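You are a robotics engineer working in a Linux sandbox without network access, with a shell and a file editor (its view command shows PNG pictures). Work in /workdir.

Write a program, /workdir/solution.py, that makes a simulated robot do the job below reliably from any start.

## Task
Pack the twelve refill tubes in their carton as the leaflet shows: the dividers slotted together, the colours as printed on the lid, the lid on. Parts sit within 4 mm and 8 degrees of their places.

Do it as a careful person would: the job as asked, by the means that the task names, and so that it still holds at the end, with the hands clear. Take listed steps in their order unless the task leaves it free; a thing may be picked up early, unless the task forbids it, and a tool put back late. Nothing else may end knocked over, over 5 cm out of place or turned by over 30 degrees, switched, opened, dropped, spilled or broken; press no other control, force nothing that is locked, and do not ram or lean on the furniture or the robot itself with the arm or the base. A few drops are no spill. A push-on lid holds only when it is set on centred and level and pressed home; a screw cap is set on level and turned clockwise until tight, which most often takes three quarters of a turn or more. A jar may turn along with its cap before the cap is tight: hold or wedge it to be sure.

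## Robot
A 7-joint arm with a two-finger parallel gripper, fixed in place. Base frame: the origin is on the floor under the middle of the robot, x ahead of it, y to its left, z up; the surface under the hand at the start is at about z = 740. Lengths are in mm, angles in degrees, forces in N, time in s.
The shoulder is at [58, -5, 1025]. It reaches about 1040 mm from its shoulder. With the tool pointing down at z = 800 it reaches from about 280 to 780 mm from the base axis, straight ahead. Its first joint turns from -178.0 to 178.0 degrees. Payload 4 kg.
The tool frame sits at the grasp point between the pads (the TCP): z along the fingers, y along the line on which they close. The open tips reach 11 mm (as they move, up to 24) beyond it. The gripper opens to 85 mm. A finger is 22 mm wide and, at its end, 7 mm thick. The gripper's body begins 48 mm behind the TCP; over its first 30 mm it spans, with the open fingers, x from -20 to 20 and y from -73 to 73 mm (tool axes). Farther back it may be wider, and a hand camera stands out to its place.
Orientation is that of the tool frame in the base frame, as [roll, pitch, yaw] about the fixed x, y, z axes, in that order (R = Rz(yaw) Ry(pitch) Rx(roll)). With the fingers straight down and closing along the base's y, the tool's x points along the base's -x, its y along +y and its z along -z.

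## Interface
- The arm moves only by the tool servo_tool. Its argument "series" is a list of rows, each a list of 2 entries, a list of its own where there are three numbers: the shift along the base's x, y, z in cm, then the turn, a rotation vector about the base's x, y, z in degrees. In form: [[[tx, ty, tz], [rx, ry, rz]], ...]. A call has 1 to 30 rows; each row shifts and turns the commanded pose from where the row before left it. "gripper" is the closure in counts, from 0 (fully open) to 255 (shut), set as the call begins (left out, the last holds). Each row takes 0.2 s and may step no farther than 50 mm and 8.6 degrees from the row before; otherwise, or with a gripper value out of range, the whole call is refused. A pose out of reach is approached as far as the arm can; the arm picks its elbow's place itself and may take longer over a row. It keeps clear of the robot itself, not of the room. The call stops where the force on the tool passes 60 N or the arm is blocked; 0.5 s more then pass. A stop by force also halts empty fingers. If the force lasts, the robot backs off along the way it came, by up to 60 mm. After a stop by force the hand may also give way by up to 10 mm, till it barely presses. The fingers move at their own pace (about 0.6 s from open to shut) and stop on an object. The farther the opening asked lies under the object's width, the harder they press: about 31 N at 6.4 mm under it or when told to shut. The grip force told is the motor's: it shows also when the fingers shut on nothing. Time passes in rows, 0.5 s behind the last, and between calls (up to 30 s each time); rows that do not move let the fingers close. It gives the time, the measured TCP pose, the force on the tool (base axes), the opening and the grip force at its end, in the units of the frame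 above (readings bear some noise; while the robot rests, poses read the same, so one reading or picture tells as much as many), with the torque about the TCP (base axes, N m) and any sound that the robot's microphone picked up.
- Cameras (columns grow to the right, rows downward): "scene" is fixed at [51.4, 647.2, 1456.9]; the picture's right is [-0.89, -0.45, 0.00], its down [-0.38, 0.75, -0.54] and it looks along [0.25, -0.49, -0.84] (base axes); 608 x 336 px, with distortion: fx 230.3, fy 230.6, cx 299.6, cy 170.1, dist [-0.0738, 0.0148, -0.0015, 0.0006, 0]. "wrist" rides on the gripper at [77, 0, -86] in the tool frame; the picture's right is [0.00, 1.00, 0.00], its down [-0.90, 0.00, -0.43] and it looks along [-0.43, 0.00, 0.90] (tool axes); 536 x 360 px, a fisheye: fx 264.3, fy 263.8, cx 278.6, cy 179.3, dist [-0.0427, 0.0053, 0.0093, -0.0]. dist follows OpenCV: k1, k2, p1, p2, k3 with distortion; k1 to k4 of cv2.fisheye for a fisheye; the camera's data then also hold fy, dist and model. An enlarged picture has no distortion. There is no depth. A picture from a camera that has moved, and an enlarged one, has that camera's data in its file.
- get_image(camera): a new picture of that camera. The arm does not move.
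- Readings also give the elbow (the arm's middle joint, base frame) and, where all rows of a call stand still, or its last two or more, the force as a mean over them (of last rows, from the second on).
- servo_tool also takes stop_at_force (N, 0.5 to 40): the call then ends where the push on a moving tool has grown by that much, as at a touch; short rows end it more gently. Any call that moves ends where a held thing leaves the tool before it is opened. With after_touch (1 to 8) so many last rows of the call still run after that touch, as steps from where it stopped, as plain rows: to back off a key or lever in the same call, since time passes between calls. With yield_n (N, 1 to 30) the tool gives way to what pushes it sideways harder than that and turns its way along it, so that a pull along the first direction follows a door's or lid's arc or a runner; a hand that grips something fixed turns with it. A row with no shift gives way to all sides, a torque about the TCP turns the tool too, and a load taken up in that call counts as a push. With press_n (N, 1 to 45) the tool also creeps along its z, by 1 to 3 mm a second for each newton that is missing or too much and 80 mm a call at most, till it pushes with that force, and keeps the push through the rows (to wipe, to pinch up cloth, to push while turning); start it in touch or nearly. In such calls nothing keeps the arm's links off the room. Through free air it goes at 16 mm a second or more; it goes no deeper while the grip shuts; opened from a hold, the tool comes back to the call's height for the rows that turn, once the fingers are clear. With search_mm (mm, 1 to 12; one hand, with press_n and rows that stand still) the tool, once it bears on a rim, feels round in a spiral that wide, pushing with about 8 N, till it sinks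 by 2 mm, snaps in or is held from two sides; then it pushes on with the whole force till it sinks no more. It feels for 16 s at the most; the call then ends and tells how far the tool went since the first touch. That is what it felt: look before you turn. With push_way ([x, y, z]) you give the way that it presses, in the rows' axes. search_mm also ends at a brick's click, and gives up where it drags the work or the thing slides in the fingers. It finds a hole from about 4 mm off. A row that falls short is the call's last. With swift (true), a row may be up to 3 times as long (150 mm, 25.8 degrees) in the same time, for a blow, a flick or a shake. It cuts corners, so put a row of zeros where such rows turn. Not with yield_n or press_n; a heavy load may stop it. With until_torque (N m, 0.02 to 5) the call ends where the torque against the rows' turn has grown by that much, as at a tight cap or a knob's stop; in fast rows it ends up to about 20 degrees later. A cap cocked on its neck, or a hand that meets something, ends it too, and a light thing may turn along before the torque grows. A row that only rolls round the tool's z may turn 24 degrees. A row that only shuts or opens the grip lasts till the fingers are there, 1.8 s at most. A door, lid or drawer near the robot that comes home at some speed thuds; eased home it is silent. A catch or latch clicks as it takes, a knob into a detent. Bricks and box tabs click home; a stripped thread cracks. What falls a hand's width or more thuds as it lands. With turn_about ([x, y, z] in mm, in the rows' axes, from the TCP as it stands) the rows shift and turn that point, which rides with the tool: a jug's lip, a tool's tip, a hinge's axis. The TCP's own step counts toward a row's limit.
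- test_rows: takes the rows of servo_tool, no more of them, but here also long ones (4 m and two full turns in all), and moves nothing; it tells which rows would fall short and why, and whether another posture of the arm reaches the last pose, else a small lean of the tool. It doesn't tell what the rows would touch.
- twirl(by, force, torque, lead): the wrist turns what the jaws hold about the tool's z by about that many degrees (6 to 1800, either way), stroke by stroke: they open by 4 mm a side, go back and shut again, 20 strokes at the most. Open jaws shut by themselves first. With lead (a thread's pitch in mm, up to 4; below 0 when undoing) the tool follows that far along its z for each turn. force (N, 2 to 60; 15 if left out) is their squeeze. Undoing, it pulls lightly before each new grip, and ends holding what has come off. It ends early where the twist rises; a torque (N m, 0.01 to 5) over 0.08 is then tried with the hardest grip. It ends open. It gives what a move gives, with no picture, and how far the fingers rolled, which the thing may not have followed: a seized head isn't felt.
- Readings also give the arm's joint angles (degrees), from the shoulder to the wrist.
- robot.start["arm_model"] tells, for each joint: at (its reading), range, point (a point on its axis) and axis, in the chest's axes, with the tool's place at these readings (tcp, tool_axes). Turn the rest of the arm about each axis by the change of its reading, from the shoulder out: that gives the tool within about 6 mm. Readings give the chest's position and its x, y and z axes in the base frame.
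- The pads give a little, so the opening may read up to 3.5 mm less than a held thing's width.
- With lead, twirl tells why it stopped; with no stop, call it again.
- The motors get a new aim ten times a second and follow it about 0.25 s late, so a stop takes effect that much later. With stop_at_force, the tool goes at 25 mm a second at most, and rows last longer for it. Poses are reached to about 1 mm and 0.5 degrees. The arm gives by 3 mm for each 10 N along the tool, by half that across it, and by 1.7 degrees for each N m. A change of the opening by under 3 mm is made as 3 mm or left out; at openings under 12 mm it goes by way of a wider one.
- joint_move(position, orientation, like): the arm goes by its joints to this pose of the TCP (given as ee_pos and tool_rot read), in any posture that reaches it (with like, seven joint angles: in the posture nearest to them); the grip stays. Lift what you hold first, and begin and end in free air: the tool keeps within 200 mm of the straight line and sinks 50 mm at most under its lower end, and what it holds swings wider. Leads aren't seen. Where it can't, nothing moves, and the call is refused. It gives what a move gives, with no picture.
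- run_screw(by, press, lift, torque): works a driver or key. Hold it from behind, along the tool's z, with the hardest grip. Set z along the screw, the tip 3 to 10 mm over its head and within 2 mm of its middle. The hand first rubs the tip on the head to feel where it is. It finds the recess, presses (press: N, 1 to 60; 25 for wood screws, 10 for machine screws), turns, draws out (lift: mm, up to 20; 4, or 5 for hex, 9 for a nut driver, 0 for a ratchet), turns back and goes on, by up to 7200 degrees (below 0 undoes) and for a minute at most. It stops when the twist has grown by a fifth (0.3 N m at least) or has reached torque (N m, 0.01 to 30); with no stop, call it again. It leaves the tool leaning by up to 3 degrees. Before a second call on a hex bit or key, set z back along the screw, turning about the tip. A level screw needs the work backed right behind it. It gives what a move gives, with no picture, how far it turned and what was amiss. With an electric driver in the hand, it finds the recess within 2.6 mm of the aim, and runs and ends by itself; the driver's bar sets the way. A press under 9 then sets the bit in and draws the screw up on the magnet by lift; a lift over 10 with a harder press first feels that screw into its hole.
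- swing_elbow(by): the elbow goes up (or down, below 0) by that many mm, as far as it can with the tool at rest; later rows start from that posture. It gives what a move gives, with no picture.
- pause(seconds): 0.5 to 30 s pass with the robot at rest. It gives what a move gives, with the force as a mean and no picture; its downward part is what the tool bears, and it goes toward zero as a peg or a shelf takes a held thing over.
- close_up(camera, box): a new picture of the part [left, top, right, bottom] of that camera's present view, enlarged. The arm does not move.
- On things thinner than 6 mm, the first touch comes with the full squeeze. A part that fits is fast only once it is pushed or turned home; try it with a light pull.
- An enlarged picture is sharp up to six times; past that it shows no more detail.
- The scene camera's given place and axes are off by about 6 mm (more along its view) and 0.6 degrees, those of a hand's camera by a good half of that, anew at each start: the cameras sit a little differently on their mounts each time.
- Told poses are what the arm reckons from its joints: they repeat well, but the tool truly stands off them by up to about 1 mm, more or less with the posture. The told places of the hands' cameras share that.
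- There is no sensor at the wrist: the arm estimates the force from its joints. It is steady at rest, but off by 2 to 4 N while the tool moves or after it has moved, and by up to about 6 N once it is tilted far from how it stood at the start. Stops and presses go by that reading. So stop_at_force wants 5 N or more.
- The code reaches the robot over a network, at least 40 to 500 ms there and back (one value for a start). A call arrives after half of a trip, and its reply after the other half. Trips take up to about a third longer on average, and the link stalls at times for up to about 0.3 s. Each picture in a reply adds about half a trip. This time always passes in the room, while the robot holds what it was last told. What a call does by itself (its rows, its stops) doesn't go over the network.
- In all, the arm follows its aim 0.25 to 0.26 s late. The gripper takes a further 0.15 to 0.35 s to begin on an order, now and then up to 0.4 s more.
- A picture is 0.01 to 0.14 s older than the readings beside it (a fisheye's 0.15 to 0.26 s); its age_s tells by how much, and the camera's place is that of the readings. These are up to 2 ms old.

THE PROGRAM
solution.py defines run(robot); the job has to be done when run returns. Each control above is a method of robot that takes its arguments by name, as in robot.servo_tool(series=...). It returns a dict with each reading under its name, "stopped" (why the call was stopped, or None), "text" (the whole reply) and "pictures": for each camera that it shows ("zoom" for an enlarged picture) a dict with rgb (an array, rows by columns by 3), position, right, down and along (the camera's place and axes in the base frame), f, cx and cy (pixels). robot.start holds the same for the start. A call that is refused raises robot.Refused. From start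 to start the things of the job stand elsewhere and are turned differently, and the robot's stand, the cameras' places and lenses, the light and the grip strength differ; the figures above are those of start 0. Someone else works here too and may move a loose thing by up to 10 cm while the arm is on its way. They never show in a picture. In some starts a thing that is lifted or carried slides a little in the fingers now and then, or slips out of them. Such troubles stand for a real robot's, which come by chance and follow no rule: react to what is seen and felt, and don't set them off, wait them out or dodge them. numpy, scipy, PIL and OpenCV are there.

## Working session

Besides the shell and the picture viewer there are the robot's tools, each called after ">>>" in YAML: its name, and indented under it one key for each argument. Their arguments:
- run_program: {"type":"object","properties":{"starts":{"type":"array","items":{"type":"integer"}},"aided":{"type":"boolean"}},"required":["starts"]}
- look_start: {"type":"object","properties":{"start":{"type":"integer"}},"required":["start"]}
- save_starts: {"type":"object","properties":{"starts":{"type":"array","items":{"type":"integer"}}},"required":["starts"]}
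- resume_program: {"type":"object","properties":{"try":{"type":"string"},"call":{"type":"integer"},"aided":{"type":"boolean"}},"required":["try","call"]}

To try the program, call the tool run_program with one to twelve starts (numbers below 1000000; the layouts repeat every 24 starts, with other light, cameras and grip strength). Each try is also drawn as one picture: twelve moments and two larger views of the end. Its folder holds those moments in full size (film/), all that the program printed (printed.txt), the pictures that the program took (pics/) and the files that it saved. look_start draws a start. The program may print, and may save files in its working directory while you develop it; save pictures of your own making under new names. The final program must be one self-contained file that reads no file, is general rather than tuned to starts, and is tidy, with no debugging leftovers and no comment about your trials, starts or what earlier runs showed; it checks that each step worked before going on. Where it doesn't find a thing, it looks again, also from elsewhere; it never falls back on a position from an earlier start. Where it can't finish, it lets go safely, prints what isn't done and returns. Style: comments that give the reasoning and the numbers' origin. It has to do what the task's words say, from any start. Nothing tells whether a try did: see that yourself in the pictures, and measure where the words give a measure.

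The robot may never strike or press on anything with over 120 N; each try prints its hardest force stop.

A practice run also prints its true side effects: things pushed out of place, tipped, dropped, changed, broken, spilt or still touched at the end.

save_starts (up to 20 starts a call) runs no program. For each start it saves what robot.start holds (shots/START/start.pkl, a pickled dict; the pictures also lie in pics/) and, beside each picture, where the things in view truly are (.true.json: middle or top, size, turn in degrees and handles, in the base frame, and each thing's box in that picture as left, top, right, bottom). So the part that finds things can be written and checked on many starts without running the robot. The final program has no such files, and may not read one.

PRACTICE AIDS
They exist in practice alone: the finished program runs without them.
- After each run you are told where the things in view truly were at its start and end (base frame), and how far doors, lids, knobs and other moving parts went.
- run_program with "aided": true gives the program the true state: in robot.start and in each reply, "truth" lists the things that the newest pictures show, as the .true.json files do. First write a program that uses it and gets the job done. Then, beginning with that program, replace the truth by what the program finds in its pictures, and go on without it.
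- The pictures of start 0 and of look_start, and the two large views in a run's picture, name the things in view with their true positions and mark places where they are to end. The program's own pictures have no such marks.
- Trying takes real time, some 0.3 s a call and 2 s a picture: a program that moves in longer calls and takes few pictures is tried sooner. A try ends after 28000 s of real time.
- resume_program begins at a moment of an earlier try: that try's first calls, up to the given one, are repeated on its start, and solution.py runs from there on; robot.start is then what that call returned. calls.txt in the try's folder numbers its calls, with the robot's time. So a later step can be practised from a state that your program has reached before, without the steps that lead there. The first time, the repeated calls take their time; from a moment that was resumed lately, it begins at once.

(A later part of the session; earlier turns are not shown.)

```bash
cd /workdir; cat src/k_job.py
```

```text
# ---------------------------------------------------------------- the job

class Trouble(Exception):
    """A step went wrong in a way that looking and trying again may mend."""


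class Impasse(Exception):
    """Nothing is left to try."""


class Packer:
    # Overviews as (radius from the shoulder, azimuth from the carton): a near and a far ring, then the fringe.
    OVERVIEWS = ((430, 0), (430, 40), (540, 35), (540, 0), (540, -35), (430, -40))
    FRINGE = ((470, -20), (470, 20), (470, -65), (470, 60), (620, -35), (620, 30), (380, -75), (380, 70))

    def __init__(self, robot):
        self.robot, self.arm = robot, Arm(robot)
        self.reach = self.arm.reach
        self.bench = Bench(self.reach)
        self.mount, self.mat = np.zeros(6), None

    # ---- moving

    def holds(self, grip):
        """The pads give, and a tube that hangs by its cap's edge reads thinner still."""
        return max(grip.width - 7, 1.2) < self.arm.opening < grip.width + 5

    def load(self):
        """Where the held part is taken to be."""
        return self.arm.tool * self.bench.grip.inverse()

    def check_hold(self):
        """The fingers close up on a part that slips out, and the move ends there."""
        bench, part = self.bench, self.bench.held
        if part and not self.holds(bench.grip):
            part.pose, part.lost = self.load(), True
            bench.held = bench.grip = None
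            raise Trouble(f"the {part.name} slipped out of the fingers")

    def travel(self, goal, exactly=True):
        """Up, across and down to the goal; for a look, wherever the arm gets to will do."""
        bench, arm = self.bench, self.arm
        for attempt in range(3):
            if attempt == 2 or arm.flipped:
                self.untangle()
            start, end = (bench.lifted(tool, arm.opening) for tool in (arm.tool, goal))
            poses = bench.way_across(arm, start, end)
            if start.p[2] > arm.tool.p[2] + 1:
                poses = arm.way(arm.tool, start, 20.0, arc=False) + poses
            if end.p[2] > goal.p[2] + 1:
                poses += arm.way(end, goal, arc=False)
            arrived = arm.follow(poses)
            self.check_hold()
            if not arrived and np.linalg.norm(arm.last["contact_force"]) > 20 or "force" in str(arm.last["stopped"]):
                bench.headroom = TUBE_HEIGHT    # nothing that can fall on the carton stands higher
            arm.raise_elbow()
            if arrived or attempt and not exactly:
                return
        raise Trouble("the arm did not get through: " + str(arm.last["stopped"] or "out of reach"))

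    def untangle(self):
        """Brings the joints back to the posture that Reach reckons with. A joint move strays by up to 200 mm
        and sinks by up to 50, so it begins near the robot and 60 mm over the leaflet's top."""
        arm, (radius, azimuth) = self.arm, self.reach.polar(self.arm.tool.p)
        LOG('UNTANGLE')
        self.rise()
        arm.straight(Pose(self.reach.point(min(radius, 540), azimuth, self.bench.table + 325), arm.tool.R))
        if arm.tool.p[2] > self.bench.table + 300:
            outlook = self.bench.outlook(540, np.clip(azimuth, -70, 70))
            arm.follow(arm.way(arm.tool, outlook))
            arm.unwind(outlook)
        self.check_hold()

    def feel(self, *goals, force=8):
        """Lines up over the first goal and feels its way through them at 20 mm/s; gives how far short it ended.
        8 N is clear of the 4 N by which the force reading strays."""
        arm = self.arm
        arm.straight(Pose((*goals[0].p[:2], arm.tool.p[2]), goals[0].R))
        self.check_hold()
        legs = zip((arm.tool,) + goals, goals)
        arm.follow([pose for start, end in legs for pose in arm.way(start, end, 4.0, arc=False)], stop_at_force=force)
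        self.check_hold()
        return float(np.linalg.norm(arm.tool.p - goals[-1].p))

    def rise(self, back=UP):
        """Backs off 20 mm, then goes up to where it passes over everything."""
        arm = self.arm
        clear = arm.tool.shifted(20 * back)
        arm.follow(arm.way(arm.tool, clear, 10.0, arc=False)
                   + arm.way(clear, self.bench.lifted(clear, arm.opening), 15.0, arc=False))
        self.check_hold()

    def let_go(self, pose):
        """Opens just enough, and leaves the part to be looked at in the pose it was meant to have."""
        bench, part, grip = self.bench, self.bench.held, self.bench.grip
        self.arm.grip(grip.release)
        bench.held = bench.grip = None
        part.pose, part.known = pose, False
        self.rise(part.approach(pose, grip))

    # ---- looking

    def look(self):
        picture = self.robot.get_image(camera="wrist")["pictures"]["wrist"]
        sight = Sight(picture, self.arm.tool, self.arm.opening, self.mat).remount(self.mount)
        self.mat = sight.mat
        return sight

    def past_load(self, sight):
        part = self.bench.held
        return sight.without([self.load()(1.05 * box_corners(*part.body[0]))]) if part else sight

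    def overview(self, radius, azimuth):
        self.travel(self.bench.outlook(radius, azimuth), exactly=False)
        return self.past_load(self.look())

    def look_round(self, point, wider=0.0):
        """Three close sights of a point, from its left, its front and its right."""
        radius, azimuth = self.reach.polar(point)
        sights = []
        for side, lean, back in ((-1, 0, 30), (0, 20, 50 + 2 * wider), (1, 0, 30)):
            spot = self.reach.point(np.clip(radius - back, 370, 640 - back), azimuth, self.bench.table + 185)
            axes = hand_axes(azimuth + 80 * side, lean, azimuth)
            self.travel(Pose(spot + side * wider * heading(azimuth + 90), axes), exactly=False)
            sights.append(self.look())
        return sights

    def watch_tubes(self, sights, point):
        """Brings the loose tubes round a point up to date, for they may have been moved into the way."""
        plan = Plan(point, 130)
        for colour in COLOURS:
            for tube in self.bench.loose(colour)[:1]:
                tube.search(sights, plan)

    def sweep(self, thing):
        """Sights in which to look for a thing, and the point they are about: from over its last place, from
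        close by if it fell, and then from ever farther overviews."""
        azimuth = self.reach.polar(self.bench.carton.pose.p)[1]
        spots, sights = [(radius, azimuth + by) for radius, by in self.FRINGE + self.OVERVIEWS], []
        if thing.pose:
            radius, toward = self.reach.polar(thing.pose.p)
            spots.sort(key=lambda spot: np.linalg.norm(self.reach.point(spot[0] + 90, spot[1], 0) - thing.pose.p))
            spots[:0] = [(min(radius - 60, 620), toward + by) for by in (-7, 7)]
        if thing.lost:
            yield self.look_round(thing.pose.p, 45), thing.pose.p
        for radius, toward in spots:
            sights.append(self.overview(radius, toward))
            if len(sights) > 1 or not thing.lost:
                yield sights[-4:], self.reach.point(radius + 130, toward, 0)

    def find(self, thing):
        """A part that is not found as it should stand is taken to have fallen, and the round is made once more."""
        thing.lost = thing.lost or isinstance(thing, Part) and thing.pose is not None and not thing.is_ready()
        for _ in range(2):
            for sights, middle in self.sweep(thing):
                thing.search(sights, Plan(middle, 450, 2.5))
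                if thing.lost:
                    thing.search_fallen(sights[-3:], self.look_round)
                if thing.known:
                    return
            thing.lost = isinstance(thing, Part) and thing.pose is not None
        raise Impasse(f"the {thing.name} was not found")

    def work_azimuth(self):
        """Which way the red and blue things on the mat lie in the scene camera's picture."""
        scene = Sight(self.robot.start["pictures"]["scene"])
        on_mat = cv2.blur(scene.fields["mat"], (25, 25)) > 0.3
        rows, columns = np.nonzero(on_mat & (np.maximum(scene.fields["red"], scene.fields["blue"]) > 0.7))
        polar = map(self.reach.polar, scene.on_level(np.column_stack([columns, rows]), TABLE + TUBE_HEIGHT / 2))
        near = [azimuth for radius, azimuth in polar if 300 < radius < 950 and abs(azimuth) < 110]
        return float(np.percentile(near, 75) if len(near) > 20 else self.reach.polar(self.arm.tool.p)[1])

    def survey(self):
        """Finds the carton, calibrates the camera on it, and finds everything round it."""
        bench, carton = self.bench, self.bench.carton
        sights = []
        for azimuth in self.work_azimuth() + np.array([0, 35, -35, 70, -70, 105, -105]):
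            sights.append(self.overview(470, azimuth))
            carton.search(sights, Plan(self.reach.point(600, azimuth, 0), 450, 2.5))
            if carton.known:
                break
        else:
            raise Impasse("the carton was not found")
        azimuth = self.reach.polar(carton.pose.p)[1]
        sights += [self.overview(radius, azimuth + by) for radius, by in self.OVERVIEWS]
        middle = self.reach.point(600, azimuth, 0)
        bench.leaflet.search(sights, Plan(middle, 500, 4.0))
        sights += self.look_round(carton.pose.p)
        self.mount, carton.pose = calibrate(sights, carton.pose)
        bench.table = carton.pose.p[2]
        sights = [sight.remount(self.mount) for sight in sights]
        LOG('mount', self.mount, carton.pose, fit(sights, carton_outline, carton.pose)[1:])
        plan = Plan(middle, 600, 2.5)
        bench.note_mat(sights, plan)
        for thing in [bench.lid, *bench.racks] + bench.tubes[::4]:
            thing.search(sights, plan)
        LOG('unknown', [part.name for part in bench.parts if not part.known])
        if not bench.lid.known:
            self.find(bench.lid)

    # ---- taking and putting

    def choose(self, parts, place):
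        """A part and a grip for it, and whether it can go straight to the place or has to be set down on the way.
        Where none can be taken, one is slid to where that may go better."""
        bench = self.bench
        # Far parts are held askew, which the carton's middle leaves more room for than its ends.
        order = 1 if abs(place.p[0]) > 2.2 * PITCH else -1
        known = sorted((part for part in parts if part.known), key=lambda part: order * self.reach.polar(part.pose.p)[0])
        for group in ([part for part in known if part.astray()], known):
            for part in group:
                grip = part.is_ready() and bench.plan(part, part.pose, [bench.carton.pose * place], part.drop)
                if grip:
                    return part, grip, True
            for part in group:
                for targets, drop in bench.rests(part):
                    grip = bench.plan(part, part.pose, targets, drop)
                    if grip:
                        return part, grip, False
        for part in known:
            if self.dislodge(part):
                part.known, part.lost = False, part is not bench.lid
                raise Trouble(f"the {part.name} could not be taken where it lay")
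        raise Impasse(f"there is no way to take the {parts[0].name}")

    def dislodge(self, part):
        """Moves a part that cannot be taken; False if that cannot be done either. A drag would take along
        whatever a divider lies on, so that one is pushed from the side."""
        bench = self.bench
        if isinstance(part, Tube) and part.is_ready() or isinstance(part, Divider) and part.racked:
            return False
        if not isinstance(part, Divider) or lowest(part.body, part.pose) < bench.table + 2.5:
            if any(self.slide(part, shift) for shift in bench.ways_out(part)):
                return True
        path = isinstance(part, Divider) and bench.best_shove(part)
        if path:
            self.arm.grip(0)
            self.travel(bench.raised(path[0], 0))
            self.feel(*path)
            self.rise(unit(4 * UP + unit(path[0].p - path[1].p)))
        return bool(path)

    def slide(self, part, shift):
        """Drags a part along with the shut fingertips resting on it; False if the hand has no way there."""
        bench, arm = self.bench, self.arm
        touch, stroke = bench.best_touch(part, shift)
        LOG('SLIDE', part.name, shift, stroke, touch, touch and lean_and_yaw(touch.R))
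        if not touch:
            return False
        arm.grip(0)
        self.travel(bench.raised(touch, 0))
        if self.feel(touch.shifted(UP)) < 4:
            start = arm.tool.p
            arm.follow([arm.tool] * 4, press_n=7, push_way=[0, 0, -1])
            # The press and the friction each put the arm up to 2 mm off, which the next stroke makes up for.
            for _ in range(4):
                rest = (start + stroke - arm.tool.p) * (1, 1, 0)
                if np.linalg.norm(rest) < 0.7 or np.linalg.norm(arm.last["contact_force"]) > 20:
                    break
                arm.straight(arm.tool.shifted(rest), step=4.0, press_n=7, push_way=[0, 0, -1])
            part.pose = part.pose.shifted((arm.tool.p - start) * (1, 1, 0))
        self.rise()
        return True

    def take(self, part, grip):
        """Looks at the part from above and again between the fingers, and closes them."""
        bench, arm = self.bench, self.arm
        if abs(arm.opening - grip.spread) > 2:
            arm.grip(grip.spread)
        self.travel(bench.way_in(part, part.pose, grip)[0])
        sights, expected = [self.look()], part.pose
        self.watch_tubes(sights, expected.p)
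        if part.is_ready():
            part.note(part.confirm(sights, part.pose))
        if not part.known or apart(part.pose, expected) > 10:
            part.lost = not (part.known or part is bench.lid or isinstance(part, Divider) and part.racked)
            raise Trouble(f"the {part.name} was not where it had been seen")
        _, near, tool = bench.way_in(part, part.pose, grip)
        if bench.room(tool, grip.spread, bench.around(part)) < -0.5:
            raise Trouble(f"something stood too near the {part.name}")
        # Fingertips that are meant to touch the table aim 2.5 mm lower, to be sure that they do.
        lower = 2.5 if lowest(hand_boxes(grip.width), tool) < bench.table + 1 else 0.0
        if self.feel(near, tool.shifted(-UP * lower)) > 3 + lower or part.is_ready() and part.has_left(self.look()):
            fault = f"the {part.name} was not between the fingers"
        else:
            arm.grip(0)
            if self.holds(grip):
                bench.held, bench.grip, part.known = part, part.settled(grip.at(part.pose.inverse() * arm.tool)), False
                for other in bench.parts:
                    if other.known and not other.is_ready() and clearance(part.body, part.pose, other.pose(other.shape)) < 10:
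                        other.known = False     # it may have leaned on this one
                self.rise(part.approach(part.pose, grip))
                return
            fault = f"the fingers closed to {arm.opening:.0f} mm on the {part.name}"
            arm.grip(grip.spread)
        bench.misses.append(tool)
        part.known = False
        self.rise(part.approach(part.pose, grip))
        raise Trouble(fault)

    def aim(self, part, place):
        """Brings the held part near its place, and looks at both. Gives the pose that it is to have, and how
        far short of that the fingers have to let go."""
        bench, carton = self.bench, self.bench.carton
        for _ in range(4):
            if not carton.known:
                self.find(carton)
            _, target, height = bench.best_put(part, bench.grip, [carton.pose * place], part.drop)
            if not target:
                raise Trouble(f"there is no way to put the {part.name} in as it is held")
            sights, expected, grip = [], carton.pose, bench.grip
            for _ in range(3):
                self.travel(bench.viewpoint(sights) if sights else bench.raised(target * grip, grip.width, part, grip))
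                sight = self.look()
                LOG('HELD', self.robot.n, part.name, self.load())
                seen = part.in_hand(sight, self.load())
                if seen:
                    LOG('in hand', self.load().local(seen.p), turn_of(self.load().R.T @ seen.R))
                    bench.grip = grip.at(seen.inverse() * self.arm.tool)
                sights.append(self.past_load(sight))
                carton.note(carton.confirm(sights, expected))
                if carton.known:
                    break
            if carton.known and apart(carton.pose, expected) < 8 and apart(bench.grip, grip) < 8:
                return carton.pose * expected.inverse() * target, height
        raise Trouble("the carton was not where it had been seen")

    def put(self, part, place):
        """Lowers the part into its place, lets go if it got there, and looks where it is."""
        bench, arm, carton = self.bench, self.arm, self.bench.carton
        target, height = self.aim(part, place)
        grip, goal = bench.grip, target * bench.grip
        # Aiming 1.5 mm low makes sure that a part which can reach the floor does.
        self.feel(goal.shifted(UP * (height or -1.5)))
        left = arm.tool.p[2] - goal.p[2]
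        LOG('left', part.name, height, left)
        arrived = left < part.leeway
        if arrived and part is bench.lid:
            # Pressed home with 25 N, under which the arm gives 7.5 mm; if it goes all the way, nothing is under it.
            arrived = not arm.straight(goal.shifted(-UP * 14), step=2.0, stop_at_force=25)
            self.check_hold()
        elif arrived:
            arrived = not carton.has_left(self.past_load(self.look()))
        if not arrived:
            carton.known = False
            self.rise()
            raise Trouble(f"the {part.name} missed its place, {left:.0f} mm short of home")
        self.let_go(target)
        if isinstance(part, Divider) and left > 3:
            self.tamp(target, grip)
        part.note(part.confirm([self.look()], target, FREE if part is bench.lid else None))
        part.lost = not part.known
        LOG('placed', part.known and (carton.pose * place).local(part.pose.p))

    def tamp(self, pose, grip):
        """Follows a divider that was let go early down with one of the shut fingertips."""
        self.arm.grip(0)
        left = self.feel(pose * Grip(grip.shifted((0, 3.5, 0)), 0, 0, 0).down_to(-2), force=15)
        LOG('tamped', left)
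        self.rise()

    def set_down(self):
        """Puts the held part on the best of its resting places, else where it was taken."""
        bench, part, grip = self.bench, self.bench.held, self.bench.grip
        options = (bench.best_put(part, grip, targets, drop) for targets, drop in bench.rests(part))
        _, target, height = next((option for option in options if option[1]), (0, part.pose, 0.0))
        LOG('SET DOWN', part.name, target, height)
        self.travel(bench.raised(target * grip, grip.width, part, grip))
        sights = [self.past_load(self.look())]
        self.watch_tubes(sights, target.p)
        rack = next((rack for rack in bench.racks if rack.pose and clearance(rack.body, rack.pose, target(part.shape)) < 4), None)
        if rack:
            seat = rack.pose.inverse() * target
            rack.refresh(sights)
            if apart(rack.pose * seat, target) > 25:
                raise Trouble("the rack was not where it had been seen")
            target = rack.pose * seat
        if part is not bench.lid and clearance(part.body, target, bench.obstacles(rack)) < 0:
            raise Trouble(f"the spot for the {part.name} was taken")
        left = self.feel((target * grip).shifted(UP * (height or -1.5)))
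        LOG('left', left)
        self.let_go(target)
        part.note(part.confirm([self.look()], target) if part.is_ready() else None)
        part.lost = not part.known

    def install(self, parts, place):
        """Brings one of these parts to the place; after a mishap it takes stock and goes on from there."""
        bench = self.bench
        if bench.packed_at(place):
            return
        parts = [part for part in parts if not part.packed]
        for _ in range(20):
            try:
                if bench.held:
                    self.set_down()
                if not bench.carton.known or any(part.lost for part in parts if part is not bench.lid):
                    self.find(bench.carton)
                for part in parts:
                    if not part.known and (part.pose or not any(other.known for other in parts)):
                        self.find(part)
                    if part.sits(place):
                        part.packed, part.place = True, place
                        bench.headroom, bench.misses = 0.0, []
                        return
                part, grip, direct = self.choose(parts, place)
                LOG('TAKE', part.name, part.pose, direct)
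                self.take(part, grip)
                if direct:
                    self.put(part, place)
            except Trouble as trouble:
                print("Again:", trouble)
        raise Impasse(f"a {parts[0].name} would not go in")

    def inspect(self):
        """Looks at all tubes before the lid hides them, and gives those that stand off the middle of their cells.
        2.5 mm leaves 1.5 of the task's 4 to the camera's error."""
        bench, carton = self.bench, self.bench.carton
        sights = self.look_round(carton.pose.p)
        carton.note(carton.confirm(sights, carton.pose))
        if not carton.known:
            self.find(carton)
            sights = self.look_round(carton.pose.p)
        for tube in bench.tubes:
            tube.note(tube.confirm(sights, tube.now()))
            tube.packed = tube.sits(tube.place)
        LOG('inspect', [np.round(tube.off(tube.place)[:2], 1).tolist() if tube.known else None for tube in bench.tubes])
        return [tube for tube in bench.tubes if tube.packed and np.linalg.norm(tube.off(tube.place)) > 2.5]

    def pack(self):
        """In the leaflet's order: short dividers, long divider, back row, front row, lid."""
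        bench = self.bench
        self.survey()
        for parts in (bench.dividers[:-1], bench.dividers[-1:]):
            for place in parts[0].places:
                self.install(parts, place)
        away = bench.carton.pose.R[:, 1] @ (bench.carton.pose.p - self.reach.shoulder)
        cells = sorted(zip(Tube.places, bench.lid.colours), key=lambda cell: -away * cell[0].p[1])
        for rounds_left in (3, 2, 1, 0):
            for place, colour in cells:
                self.install(bench.loose(colour), place)
            askew = self.inspect()
            if not rounds_left or not askew and not bench.loose():
                break
            for tube in askew:
                self.slide(tube, (tube.now().p - tube.pose.p) * (1, 1, 0))
        if bench.loose():
            raise Impasse("the tubes would not stay in their cells")
        for tube in askew:
            print(f"Not done: a {tube.name} stays {np.linalg.norm(tube.off(tube.place)):.1f} mm off the middle of its cell")
        self.install([bench.lid], Lid.places[0])

    def withdraw(self):
        """Sets down what is still held and takes the hand well clear."""
        if self.bench.held:
            self.set_down()
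        self.rise()
        self.arm.straight(self.arm.tool.shifted(UP * 40))


def run(robot):
    packer = Packer(robot)
    for step in (packer.pack, packer.withdraw):
        try:
            step()
        except (Trouble, Impasse, robot.Refused) as reason:
            print("Stopped:", reason)
    left = [part.name for part in packer.bench.parts if not part.packed]
    print("Not packed: " + ", ".join(left) if left else "Packed.")
```

```bash
cd /workdir; cat src/i_parts.py
```

```text
# ---------------------------------------------------------------- grips

SLIDES = (0, 11, 22, 33)    # first guesses at how far a part has slid down the 37 mm long pads


class Grip(Pose):
    """The tool's pose in a part's frame, with the openings at which it holds, comes near and lets go."""

    def __init__(self, pose, width, spread, release):
        super().__init__(pose.p, pose.R)
        self.width, self.spread, self.release = width, spread, release

    def at(self, pose):
        return Grip(pose, self.width, self.spread, self.release)

    def down_to(self, z):
        """Sunk till the hand's lowest corner is at this height of the part."""
        low = min(lowest(hand_boxes(opening), self) for opening in (self.width, self.spread))
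        return self.at(self.shifted(UP * (z - low)))


def pinch(at, openings, lean, across=0.0, beyond=0.0):
    """A grip from above that closes along the part's y, with the fingertips `beyond` a point. The hand
    leans by `lean` about that line, and then by `across` about the part's length."""
    axes = turn((across, 0, 0)) @ hand_axes(0, lean)
    return Grip(Pose(at + axes[:, 2] * (beyond - tip_reach(openings[0])), axes), *openings)


# ---------------------------------------------------------------- the things, as the job knows them

def spun(pose, angle):
    return pose.nudged([0, 0, 0, 0, 0, angle])


def stands(pose):
    return pose.tilt < 10


class Thing:
    """`pose` is where it was last seen and `known` whether it is taken to be there still. In its own
    frame, `shape` is points on it and `body` a box round it."""
    pose = None
    known = packed = lost = False

    def __init__(self, bench):
        self.bench = bench

    def free(self, pose):
        return FLAT

    def match(self, sights, guess, free=None):
        """Fits it in the three nearest sights; gives what `fit` gives."""
        sights = sorted((s for s in sights if s.sees(guess(self.shape[::5])).mean() > 0.1),
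                        key=lambda s: np.linalg.norm(s.pose.p - guess.p))[:3] or sights[:1]
        # The first search spans 5 mm to each side, which is less than the way to any like edge.
        span = np.clip(5 * sights[0].focal[0] / np.linalg.norm(sights[0].pose.p - guess.p), 4, 10)
        pose, agree, visible = fit(sights, self.outline, guess, free or self.free(guess), (span, 4, 2))
        LOG('  fit', self.name, guess.local(pose.p), turn_of(guess.R.T @ pose.R), agree, visible, self.plausible(agree, visible))
        return pose, agree, visible

    def confirm(self, sights, guess, free=None):
        """The pose fitted from a guess; None if the sights do not bear it out."""
        pose, agree, visible = self.match(sights, guess, free)
        return pose if self.plausible(agree, visible) else None

    def has_left(self, sight):
        """Whether a picture from close by, which may show little of it, speaks against its pose."""
        far = np.linalg.norm(self.pose.p - sight.pose.p)
        before = [tube.corners() for tube in self.bench.loose() if tube.known and np.linalg.norm(tube.pose.p - sight.pose.p) < far]
        pose, agree, visible = self.match([sight.without(before)], self.pose)
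        if self.plausible(agree, visible):
            return np.linalg.norm(pose.p - self.pose.p) > 4
        return visible.sum() >= 15 and agree.sum() < 0.35 * visible.sum()

    def note(self, pose):
        """Takes a new pose, the same way round as before, or None for 'not there'."""
        self.known = pose is not None
        if pose:
            self.pose = spun(pose, 180) if self.pose and pose.R[:, 0] @ self.pose.R[:, 0] < 0 else pose
            self.lost = False

    def now(self):
        return self.bench.carton.pose * self.place if self.packed else self.pose

    def corners(self, pose=None, margin=0.0):
        return (pose or self.now())(box_corners(self.body[0, 0] - margin, self.body[0, 1] + margin))

    def covers(self, point):
        return self.pose is not None and bool((np.abs(self.pose.local(point)) < self.body[0, 1])[:2].all())


class Carton(Thing):
    name = "carton"
    outline = staticmethod(carton_outline)
    body = np.array([[CARTON * (-1, -1, 0), CARTON]])
    shape = np.vstack([rectangle(RIM[0] + d, RIM[1] + d, CARTON[2], 3) for d in (-1, 1.5)]
                      + [rectangle(*RIM, z, 6) for z in (58, 45, 30, 15)]
                      + [line((-130, v, FLOOR + DIVIDER_HEIGHT), (130, v, FLOOR + DIVIDER_HEIGHT)) for v in (-43, 43)])

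    @staticmethod
    def plausible(agree, visible):
        """A side and an end fix it; a rim in front of a lit wall may not show."""
        sharp = agree >= np.maximum(7, 0.5 * visible)
        return agree.sum() >= max(25, 0.55 * visible.sum()) and sharp[:2].any() and sharp[2:].any()

    def search(self, sights, plan):
        guess, score = search_carton(sights, plan, self.bench.table)
        LOG('search carton', guess, score)
        self.note(self.confirm(sights, guess) if score > 0.15 else None)

    def hides(self, points, eye):
        """Whether the way from each point to the eye passes a wall before it has risen to the rim."""
        points, eye = self.pose.local(points), self.pose.local(eye)
        rise = (eye - points) * np.maximum(CARTON[2] - points[..., 2:], 0) / np.maximum(eye[2] - points[..., 2:], 1)
        foot, middle, top = ((np.abs(points + share * rise)[..., :2] < RIM).all(-1) for share in (0, 0.5, 1))
        return (foot != middle) | (foot != top)

    def fills(self, points):
        """Whether each point is within 3 mm of a wall's face, or in a packed divider."""
        local = self.pose.local(points)
        filled = (np.abs((RIM - np.abs(local[..., :2])).min(-1)) < 4.5) & (local[..., 2] < CARTON[2])
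        for divider in self.bench.dividers:
            if divider.packed:
                own = divider.place.local(local)
                filled |= ((divider.body[0, 0] - 2 * ACROSS < own) & (own < divider.body[0, 1] + 2 * ACROSS)).all(-1)
        return filled


class Leaflet(Thing):
    shape = (sheet_of(LEAFLET[0] + 5, LEAFLET[1] / 2, 0, 12) + (0, LEAFLET[1] / 2, 0)) @ turn((90 - LEAFLET[2], 0, 0)).T
    body = np.array([[shape.min(0), shape.max(0)]])

    def search(self, sights, plan):
        bench = self.bench
        pose, score = search_leaflet(sights, plan, bench.table, bench.reach.polar(bench.carton.pose.p)[1])
        LOG('search leaflet', pose, score)
        self.note(pose if score > 0.5 else None)


class Rack(Thing):
    """Its frame is level with the tops of its dividers; it is found by them."""

    def __init__(self, bench, half_length, half_width):
        super().__init__(bench)
        self.body = np.array([[(-half_length, -half_width, -RACKED), (half_length, half_width, RACK_HEIGHT - RACKED)]])
        self.shape = np.vstack([sheet_of(half_length, half_width, RACK_HEIGHT - RACKED, 4),
                                rectangle(half_length, half_width, RACK_HEIGHT / 2 - RACKED)])

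    def dividers(self):
        return [divider for divider in self.bench.dividers if divider.rack is self and divider.racked]

    def refresh(self, sights):
        """Brings it up to date, if the sights show it; it is light, and a mishap may have shifted it."""
        if self.pose and any(sight.sees(self.pose(self.shape * (1, 1, 0))).mean() > 0.9 for sight in sights):
            racked = self.dividers()
            for divider in racked:
                divider.note(divider.confirm(sights, divider.pose))
            if not racked:
                pose, score = search_rack(sights, Plan(self.pose.p, 200, 1.5), self.bench.table, self.body[0, 1, :2])
                LOG('search rack', pose, score)
                self.note(pose if score > 0.6 else self.pose)
            elif not all(divider.known for divider in racked):
                self.search(sights, Plan(self.pose.p, 250))

    def search(self, sights, plan):
        """Looks for all the dividers that are left in it at once, which tells them from any other line."""
        bench, racked = self.bench, self.dividers()
        half_length, slots = racked[0].half_length, np.array([d.slot for d in racked])
        others = [(thing.pose, thing.body[0, 1]) for thing in bench.dividers + [bench.carton, bench.lid]
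                  if thing.known and not thing.packed and thing not in racked]
        yaws = np.arange(-90, 90, 200 / half_length) + (self.pose.yaw if self.pose else 0)
        guess, score = search_dividers(sights, plan, bench.table, half_length, slots - slots.mean(), yaws, others)
        LOG('search', racked[0].name, guess, score)
        for divider, slot in zip(racked, slots - slots.mean()):
            divider.note(divider.confirm(sights, guess.nudged([0, slot, 0, 0, 0, 0])) if score > 0.3 else None)


class Part(Thing):
    """A thing to be packed. `places` are where its kind goes, in the carton's frame, and `play` how far off
    it can be while in one. The fingers may be made to let go `drop` short of it, and a touch that comes
    earlier than `leeway` means that it has missed. When it falls it ends near one of its `postures`, and
    no farther off than `strays_by`."""
    place = None
    look_from, strays_by = 10.0, 250.0

    def turns(self, pose):
        """The turns about its own z that leave it the same."""
        return (0, 180)

    def settled(self, grip):
        """The grip as it is once the fingers have closed."""
        return grip

    def approach(self, pose, grip):
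        """The way from which the hand comes for the last 30 mm."""
        return UP

    def is_ready(self):
        return stands(self.pose)

    def astray(self):
        """Out of its usual place, where it may be in the way or be upset."""
        return not self.is_ready() or self.bench.carton.covers(self.pose.p)

    def off(self, place):
        return np.abs((self.bench.carton.pose * place).local(self.pose.p))

    def sits(self, place):
        return self.known and self.pose.tilt < 3 and (self.off(place) < self.play).all()

    def top(self):
        """Where fingertips may rest on it to slide it along: over its middle."""
        low, high = self.body[0]
        return self.pose((low + high) / 2) + UP * np.min((high - low) / 2 / np.maximum(np.abs(self.pose.R[2]), 1e-6))

    def strokes(self, shift):
        """Ways to slide it, as (cost, the hand's axes, the stroke); the hand leans outward for more reach."""
        azimuth = self.bench.reach.polar(self.pose.p)[1]
        for yaw, lean in product(range(0, 360, 15), range(0, 61, 10)):
            yield 0.5 * lean, hand_axes(yaw, lean, azimuth), shift

    def in_hand(self, sight, believed):
        """Where it is in the fingers, if a picture tells that better than the way it was taken."""
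        return None

    def face_shown(self, eyes):
        return 1.0

    def best_match(self, sights, guesses, free=None):
        return max((self.match(sights, guess, free) for guess in guesses), key=lambda match: match[1].sum())

    def bared(self, sight):
        """A copy of the sight without the things that look like it."""
        return sight.without([thing.corners(margin=1.0) for thing in self.lookalikes()
                              if thing is not self and thing.pose and not thing.lost])

    def grounded(self, pose, within):
        """On the table or the carton's floor, unless it is higher than that by more than `within`."""
        gap = lowest(self.body, pose) - self.bench.table - FLOOR * self.bench.carton.covers(pose.p)
        return pose.shifted(-UP * gap) if gap < within else pose

    def search_fallen(self, sights, look_round):
        """Looks for it in the carton's free places, then in any pose: first in these sights, then from close by."""
        bench = self.bench
        for place in self.places:
            if not self.known and not bench.packed_at(place):
                self.note(self.confirm(sights, bench.carton.pose * place))
        if self.known:
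            return
        guesses, score = hunt([self.bared(sight) for sight in sights], self, bench.carton)
        LOG('hunt', self.name, *guesses[:1], score)
        if score < 0.25:
            return
        sights = look_round(guesses[0](self.body[0].mean(0)), 45)
        for rack in bench.racks:
            rack.refresh(sights)
        sights = [self.bared(sight) for sight in sights]
        guesses, score = hunt(sights, self, bench.carton)
        LOG('hunt', self.name, *guesses[:1], score)
        if score > 0.35:
            pose, agree, visible = self.best_match(sights, guesses, FREE)
            kept = likeness(sights, self, bench.carton, pose.p[None], pose.R[None])[0] / score
            LOG('fallen', pose, agree, visible, kept)
            if agree.sum() >= max(30, 0.5 * visible.sum()) and kept > 0.6:
                self.note(self.grounded(self.at_rest(sights, pose), 4))


class Divider(Part):
    """`slot` is its offset across its rack."""
    FACES, EDGES = (DIVIDER_THICKNESS, 17.0, 12.0), (DIVIDER_HEIGHT, 49.0, 46.0)
    SHORT_PLACES = [Pose.flat(u, 0, FLOOR + DIVIDER_HEIGHT, 90) for u in PITCH * np.arange(-2, 3)]
    play = (20, 3, 3)           # the walls fix it lengthwise, and hide its ends
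    drop, leeway = 22.0, 30.0   # on a groove's mouth it would stop 40 short
    postures = [turn((tilt, 0, 0)) for tilt in (90, 45, 0)]
    colour = "plate"

    def __init__(self, bench, rack, half_length, slot):
        super().__init__(bench)
        self.rack, self.half_length, self.slot = rack, half_length, slot
        self.body = np.array([[(-half_length, -1.5, -DIVIDER_HEIGHT), (half_length, 1.5, 0)]])
        self.shape = np.vstack([rectangle(half_length, 1.5, z) for z in np.linspace(0, -DIVIDER_HEIGHT, 6)])
        if half_length == SHORT:
            self.name, self.places = "short divider", self.SHORT_PLACES
            self.notches, self.holds = line((0, 0, -3), (0, 0, 3 - NOTCH), 2), (0, -20, 20)
        else:
            self.name, self.places, self.look_from = "long divider", [Pose(UP * (FLOOR + DIVIDER_HEIGHT))], 60.0
            self.notches = np.vstack([line((u, 0, 3 - DIVIDER_HEIGHT), (u, 0, -3 - NOTCH), 2) for u in PITCH * np.arange(-2, 3)])
            self.holds = PITCH * np.array([-0.5, 0.5, -1.5, 1.5])

    def outline(self, sight, pose):
        """In the carton the walls hide the ends."""
        if pose.tilt > 0.1:
            return plate_outline(self.half_length, sight, pose, self.bench.carton)
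        return divider_outline(self.half_length)[:2 if self.bench.carton.covers(pose.p) else 4]

    def confirm(self, sights, guess, free=None):
        """An end that is not found may lie beyond the search, and the other be a false one; so it is tried shifted."""
        match = self.match(sights, guess, free)
        if self.plausible(*match[1:]) and (match[1][2:] < 0.5 * match[2][2:]).any():
            match = self.best_match(sights, [match[0].nudged([x, 0, 0, 0, 0, 0]) for x in (0, -6, 6, -12, 12)], free)
        return match[0] if self.plausible(*match[1:]) else None

    @staticmethod
< truncated lines 306-362 >
...end(points - 3 * out)
            outside.append(points + 3.5 * beside * np.sign(beside @ out)[..., None])
        return [("plate", np.vstack(inside), 0.55), ("plate", np.concatenate(outside, -2), -0.45)]

    def face_shown(self, eyes):
        return np.abs(unit(eyes - self.body[0].mean(0))[:, 0, 1]) + 0.02

    def at_rest(self, sights, pose):
        """Upright if it nearly is, for it does not turn over and stand. Else turned so that the notches are
        where they show; and flat if that fits about as well, since the pictures tell its tilt only roughly."""
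        ways = pose, pose.nudged([0, 0, -DIVIDER_HEIGHT, 0, 180, 0])
        if min(way.tilt for way in ways) < 7:
            pose = min(ways, key=lambda way: way.tilt)
            upright, racked = Pose.flat(*pose.p, pose.yaw), self.bench.table + RACKED
            return Pose.flat(*pose.p[:2], racked, pose.yaw) if abs(pose.p[2] - racked) < 4 else upright
        notches = np.vstack([way(self.notches) for way in ways])
        pose = min(ways, key=lambda way: sum(sample(s.fields["lit plate"], s.project(way(self.notches))).sum()
                                             for s in sights if s.sees(notches).mean() > 0.7))
        middle = self.body[0].mean(0)
        axes = aligning(pose.R[:, 1] * np.sign(pose.R[2, 1]), UP) @ pose.R
        flat, agree, _ = self.match(sights, self.grounded(Pose(pose(middle) - axes @ middle, axes), 8))
        return flat if agree.sum() > 0.85 * self.match(sights, pose, FREE)[1].sum() else pose

    def grips(self, pose):
        """By the faces, as deep as the rack allows, for it may slide, or less deep where another lies against
        it; the long one over a cell, between two notches. One that leans is taken where it stands out; one that
        lies, by its long edges, beside the notches."""
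        if pose.tilt < 0.1:
            for x, lean, across in product(self.holds, range(-40, 41, 8), range(-9, 10, 3)):
                grip = pinch((x, 0, 0), self.FACES, lean, across)
                for shy in (0, 6, 13, 20) if abs(lean) <= 16 and not across else (0,):
                    cost = 0.2 * abs(lean) + 4 * abs(across) + 0.15 * abs(x) + 1.5 * shy
                    yield cost, grip.down_to(RACK_HEIGHT - RACKED + 0.5 + shy)
            return
        ends = (13 - self.half_length, self.half_length - 13)
        for x, depth, lean, across in product((0,) + ends, (22, 14, 8), (0, -25, 25), (0, -10, 10, -20, 20)):
            grip = pinch((x, 0, -depth), (DIVIDER_THICKNESS, 17.0 + abs(across) / 2, 12.0), lean, across)
            yield 0.2 * abs(lean) + 0.3 * abs(across) + 22 - depth, grip
        face = Pose((0, 0, -DIVIDER_HEIGHT / 2), turn((-90, 0, 0)))
        for x, yaw, across in product([x for x in (*self.holds, *ends) if x], (0, 180), (0, -15, 15)):
            grip = pinch((x, 0, 0), self.EDGES, 0, across, 1.5 + 20 * np.tan(np.radians(abs(across))))
            yield 0.5 * abs(across) + 4 * abs(x) / self.half_length, grip.at(spun(face, yaw) * grip)

    def settled(self, grip):
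        """Held by the faces, it lines up with the pads, however they stood."""
        if grip.width > DIVIDER_THICKNESS:
            return grip
        axes = aligning(grip.R[:, 1] * np.sign(grip.R[1, 1]), ACROSS) @ grip.R
        tips = grip(UP * tip_reach(grip.width)) * (1, 0, 1)
        return grip.at(Pose(tips - axes[:, 2] * tip_reach(grip.width), axes))

    def approach(self, pose, grip):
        return pose.R[:, 2] if grip.width == DIVIDER_THICKNESS else -pose.R @ grip.R[:, 2]

    def rests(self):
        """Standing on its edge where there is room, else in its slot; and, on the way there from lying flat,
        leaning at 45 degrees on a rack and past its corner."""
        bench, slope, props = self.bench, 45.0, []
        points = bench.obstacles(self)
        stood = (Pose.flat(*spot[:2], bench.table + DIVIDER_HEIGHT, yaw)
                 for spot, yaw in product(bench.free_spots(self, 10), range(0, 180, 30)))
        stood = [pose for pose in stood if clearance(self.body, pose, points) > 20 and min(map(bench.inset, self.corners(pose))) > 0]
        for rack, side, end in product(bench.racks, (0, 90, 180, 270), (-1, 1)):
            along, out = np.abs(rack.body[0, 1] @ turn((0, 0, side)))[:2]
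            if rack.known and along > self.half_length / 2:
                x = end * max(along + 36 - self.half_length, 0)
                edge = spun(rack.pose, side).nudged([x, out, RACK_HEIGHT - RACKED, 90 - slope, 0, 0])
                props.append(edge.nudged([0, 1.5, DIVIDER_HEIGHT - RACK_HEIGHT / np.sin(np.radians(slope)), 0, 0, 0]))
        return stood[:15] or [self.in_slot()], props


class Tube(Part):
    play = (9, 9, 3)
    drop, leeway = 34.0, 36.0   # on the dividers it would stop 40 short
    postures, strays_by = [turn((0, 90, 0))], np.inf
    body = np.array([[(-TUBE_RADIUS, -TUBE_RADIUS, -TUBE_HEIGHT / 2), (TUBE_RADIUS, TUBE_RADIUS, TUBE_HEIGHT / 2)]])
    shape = np.vstack([ring(TUBE_RADIUS, 32) + UP * z for z in (30, 18, 6, -6, -18, -30)] + [ring(8, 8) + UP * 30])
    places = [Pose((dot[0], np.sign(dot[1]) * ROW, FLOOR + TUBE_HEIGHT / 2)) for dot in lid_dots()]

    def __init__(self, bench, colour):
        super().__init__(bench)
        self.colour, self.name = colour, colour + " tube"

    def free(self, pose):
        return UPRIGHT if stands(pose) else FLAT

    def outline(self, sight, pose):
        """In a cell only the cap shows."""
        carton = self.bench.carton
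        in_cell = stands(pose) and carton.covers(pose.p) and pose.p[2] < carton.pose.p[2] + TUBE_HEIGHT
        return tube_outline(self.colour, sight, pose)[:1 if in_cell else 3]

    @staticmethod
    def plausible(agree, visible):
        """Glare may hide the cap's edge, and another tube the foot."""
        if agree[1:].sum() >= max(20, 0.85 * visible[1:].sum()):
            return True
        return agree.sum() >= max(8, 0.5 * visible.sum()) and agree[0] >= 0.25 * visible[0]

    def search(self, sights, plan):
        """Brings all loose tubes of this colour up to date, as far as the sights show the plan's square."""
        bench = self.bench
        tubes = [tube for tube in bench.loose(self.colour) if tube is not bench.held]
        # The lid's dots and a lying tube can look like a standing one.
        blinds = [bench.carton, bench.lid]
        lying = [tube.pose.p for tube in tubes if tube.known and not stands(tube.pose)]
        found = [self.confirm(sights, guess) for guess in search_tubes(sights, plan, bench.table, self.colour)
                 if not any(thing.known and thing.covers(guess.p) for thing in blinds)
                 and all(np.linalg.norm(guess.p - p) > 45 for p in lying)]
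        found, unseen = [pose for pose in found if pose], []
        for tube in tubes:
            same = [pose for pose in found if tube.known and np.linalg.norm(pose.p - tube.pose.p) < 20]
            found = [pose for pose in found if pose not in same]
            if same:
                tube.note(same[0])
                continue
            if tube.known and plan.covers(tube.pose.p) and any(s.sees(tube.pose(tube.shape)).all() for s in sights):
                seen = tube.confirm(sights, tube.pose)
                tube.note(seen)
                if seen:
                    continue
            unseen.append(tube)
        # A tube more than expected is one that was lost, or else one that came here from out of sight.
        for pose in found:
            if unseen:
                tube = min(unseen, key=lambda t: t.known * 1000 + (np.linalg.norm(t.pose.p - pose.p) if t.pose else 500))
                if tube.lost and not tube.surely_stands(sights, pose):
                    continue
                if not tube.known or np.linalg.norm(tube.pose.p - pose.p) < 130:
                    tube.note(pose)
                    unseen.remove(tube)

    def surely_stands(self, sights, pose):
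        """One that fell may lean on something with its cap where a standing one's would be; its foot tells."""
        _, agree, visible = self.match(sights, pose)
        return agree[1:].sum() >= max(10, 0.7 * visible[1:].sum())

    def in_hand(self, sight, believed):
        """Only after a clear slide, and only if both cap and foot show: one alone leaves its distance open."""
        pose, agree, _ = self.best_match([sight], [believed.shifted(-UP * slide) for slide in SLIDES], SHIFT)
        return pose if agree[0] >= 4 and agree[1:2].sum() >= 8 and np.linalg.norm(pose.p - believed.p) > 7 else None

    def note(self, pose):
        """How a standing one is turned does not matter."""
        super().note(Pose(pose.p) if pose and stands(pose) else pose)

    def lookalikes(self):
        return [tube for tube in self.bench.tubes if tube.colour == self.colour] + [self.bench.lid, self.bench.leaflet]

    def probes(self, eyes):
        """The pale base tells its foot from its cap."""
        coloured = np.vstack([ring(12, 6) + UP * z for z in (-19, -4, 11, 26)])
        return [(self.colour, coloured, 0.77), ("base", ring(9, 6) - UP * 27, 0.23)]

    def at_rest(self, sights, pose):
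        """With its y level, so that the fingers close level too."""
        y = unit(np.cross(UP, pose.R[:, 2]) + 1e-6)
        return Pose(pose.p, np.column_stack([np.cross(y, pose.R[:, 2]), y, pose.R[:, 2]]))

    def turns(self, pose):
        return range(0, 360, 10) if stands(pose) or pose.tilt > 170 else (0, 180)

    def grips(self, pose):
        """Deep, for it may slide by 23 mm; by the cap alone where there is no room for that. A lying one is
        taken with the hand leaning toward its cap, so that it can be stood up with a lean the other way; one
        that is upside down is taken from its foot, to be laid down."""
        width = 2 * TUBE_RADIUS
        if stands(pose):
            for depth, lean in product((28, 18, 11, 6), range(0, 51, 10)):
                grip = pinch(UP * (TUBE_HEIGHT / 2 - depth), (width, 48.0 if depth > 11 else 37.0, 36.5), lean)
                yield 0.3 * lean + 28 - depth, grip
        else:
            for z, lean, spread in product((0, 12, -12), range(-180, 180, 10), (48.0, 38.0)):
                grip = pinch(UP * z, (width, spread, 40.0), lean, 0, 6)
                yield 0.2 * abs(abs(lean) - 45) + 0.2 * abs(z) + 0.5 * (48 - spread), grip

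    def settled(self, grip):
        """Held from its foot, it is taken to be turned so that the fingers will close level when it lies."""
        square = wrap(90 - bearing(grip.R[:, 1]), 180) if grip.R[2, 2] > 0 else 0
        return grip.at(Pose.flat(0, 0, 0, square) * grip)

    def strokes(self, shift):
        """A standing one tips over unless the fingers bear on the trailing side of its cap. So their width lies
        along the stroke and leans by 3 degrees into it; any lean for reach goes across it."""
        if not stands(self.pose):
            yield from super().strokes(shift)
            return
        for aside, across, flip in product(range(-48, 49, 12), range(-15, 16, 3), (0, 180)):
            way = bearing(shift) + aside
            axes = turn(across * heading(way)) @ hand_axes(way + flip, 3, way)
            yield 0.5 * abs(aside) + abs(across), axes, heading(way) * (shift @ heading(way))

    def rests(self):
        """Standing on a free spot; and, on the way there, lying with the cap toward the robot."""
        spots = self.bench.free_spots(self)
        return ([Pose(spot + UP * TUBE_HEIGHT / 2) for spot in spots],
                [Pose(spot + UP * TUBE_RADIUS, turn((0, 0, self.bench.reach.polar(spot)[1] + by)) @ self.postures[0])
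                 for spot, by in product(spots, (180, 135, -135))])


class Lid(Part):
    name = "lid"
    play = (4, 4, 2.5)
    drop, leeway = 0.0, 14.0    # on the rim it would stop 24 short
    look_from = 25.0
    postures = [np.eye(3)]
    colour = "dot"
    outline = staticmethod(lid_outline)
    body = np.array([[(-LID[0], -LID[1], -LID[2]), (LID[0], LID[1], 0)]])
    shape = np.vstack([sheet_of(*LID[:2], 0, 8), rectangle(*LID[:2], -14), sheet_of(*BAR[:2], BAR[2], 4)])
    places = [Pose(UP * (CARTON[2] + 2.5))]
    colours = home = None

    @staticmethod
    def plausible(agree, visible):
        """Shifted by one dot it would match as well, but for the dots at one end."""
        shown = np.flatnonzero(visible >= 8)
        return agree.sum() >= max(30, 0.6 * visible.sum()) and (agree[shown] < 0.25 * visible[shown]).sum() < 2

    def search(self, sights, plan):
        guess, score = search_lid(sights, plan, self.bench.table + LID[2], np.arange(0, 180, 4))
        LOG('search lid', guess, score)
        self.note(self.confirm(sights, guess) if score > 0.4 else None)
        if self.known:
            self.home, self.colours = self.pose, self.colours or read_lid(sights, self.pose)
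            self.known = self.colours is not None

    def is_ready(self):
        return True

    def top(self):
        """Beside the handle, on the robot's side."""
        return min(self.pose([(0, -42, 0), (0, 42, 0), (-90, 0, 0), (90, 0, 0)]), key=lambda p: self.bench.reach.polar(p)[0])

    def in_hand(self, sight, believed):
        """It may have slid, and its bar may have turned square with pads that leaned."""
        closing = believed.R.T @ sight.tool.R[:, 1]
        bar = Pose(UP * (BAR[2] - 5))
        square = believed * bar.nudged([0, 0, 0, np.degrees(np.arctan(closing[2] / closing[1])), 0, 0]) * bar.inverse()
        guesses = [pose.shifted(-UP * slide) for pose in (believed, square) for slide in SLIDES[:3]]
        pose, agree, visible = self.best_match([sight], guesses, FREE)
        return pose if self.plausible(agree, visible) else None

    def lookalikes(self):
        return [tube for tube in self.bench.loose() if tube.known] + [self.bench.leaflet]

    def probes(self, eyes):
        return [("dot", np.vstack([dot + ring(8, 3) for dot in lid_dots()]), 0.67),
                ("white", np.vstack([dot + ring(21, 8)[1::4] for dot in lid_dots()]), 0.33)]

    def at_rest(self, sights, pose):
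        return pose if pose.R[2, 2] > 0 else pose.nudged([0, 0, 0, 180, 0, 0])

    def turns(self, pose):
        """Either way round only if the print reads the same both ways."""
        return (0, 180) if self.colours == self.colours[::-1] else (0,)

    def grips(self, pose):
        """Across the handle's bar, with the tips 2 mm over the lid."""
        for x, yaw, lean, across in product((0, -20, 20), {0, 180} - set(self.turns(pose)[1:]), range(-40, 41, 10), range(-35, 36, 7)):
            grip = pinch((x, 0, 0), (2 * BAR[1], 34.0, 30.0), lean, across).down_to(2.0)
            # Leaning across, the pads are to be centred on the bar, not their tips.
            off = grip.p[1] + grip.R[1, 2] * (BAR[2] - 5 - grip.p[2]) / grip.R[2, 2]
            yield 0.2 * abs(lean) + 0.6 * abs(across) + 0.2 * abs(x), grip.at(Pose.flat(0, 0, 0, yaw) * grip.shifted((0, -off, 0)))

    def rests(self):
        return [self.home], []
```

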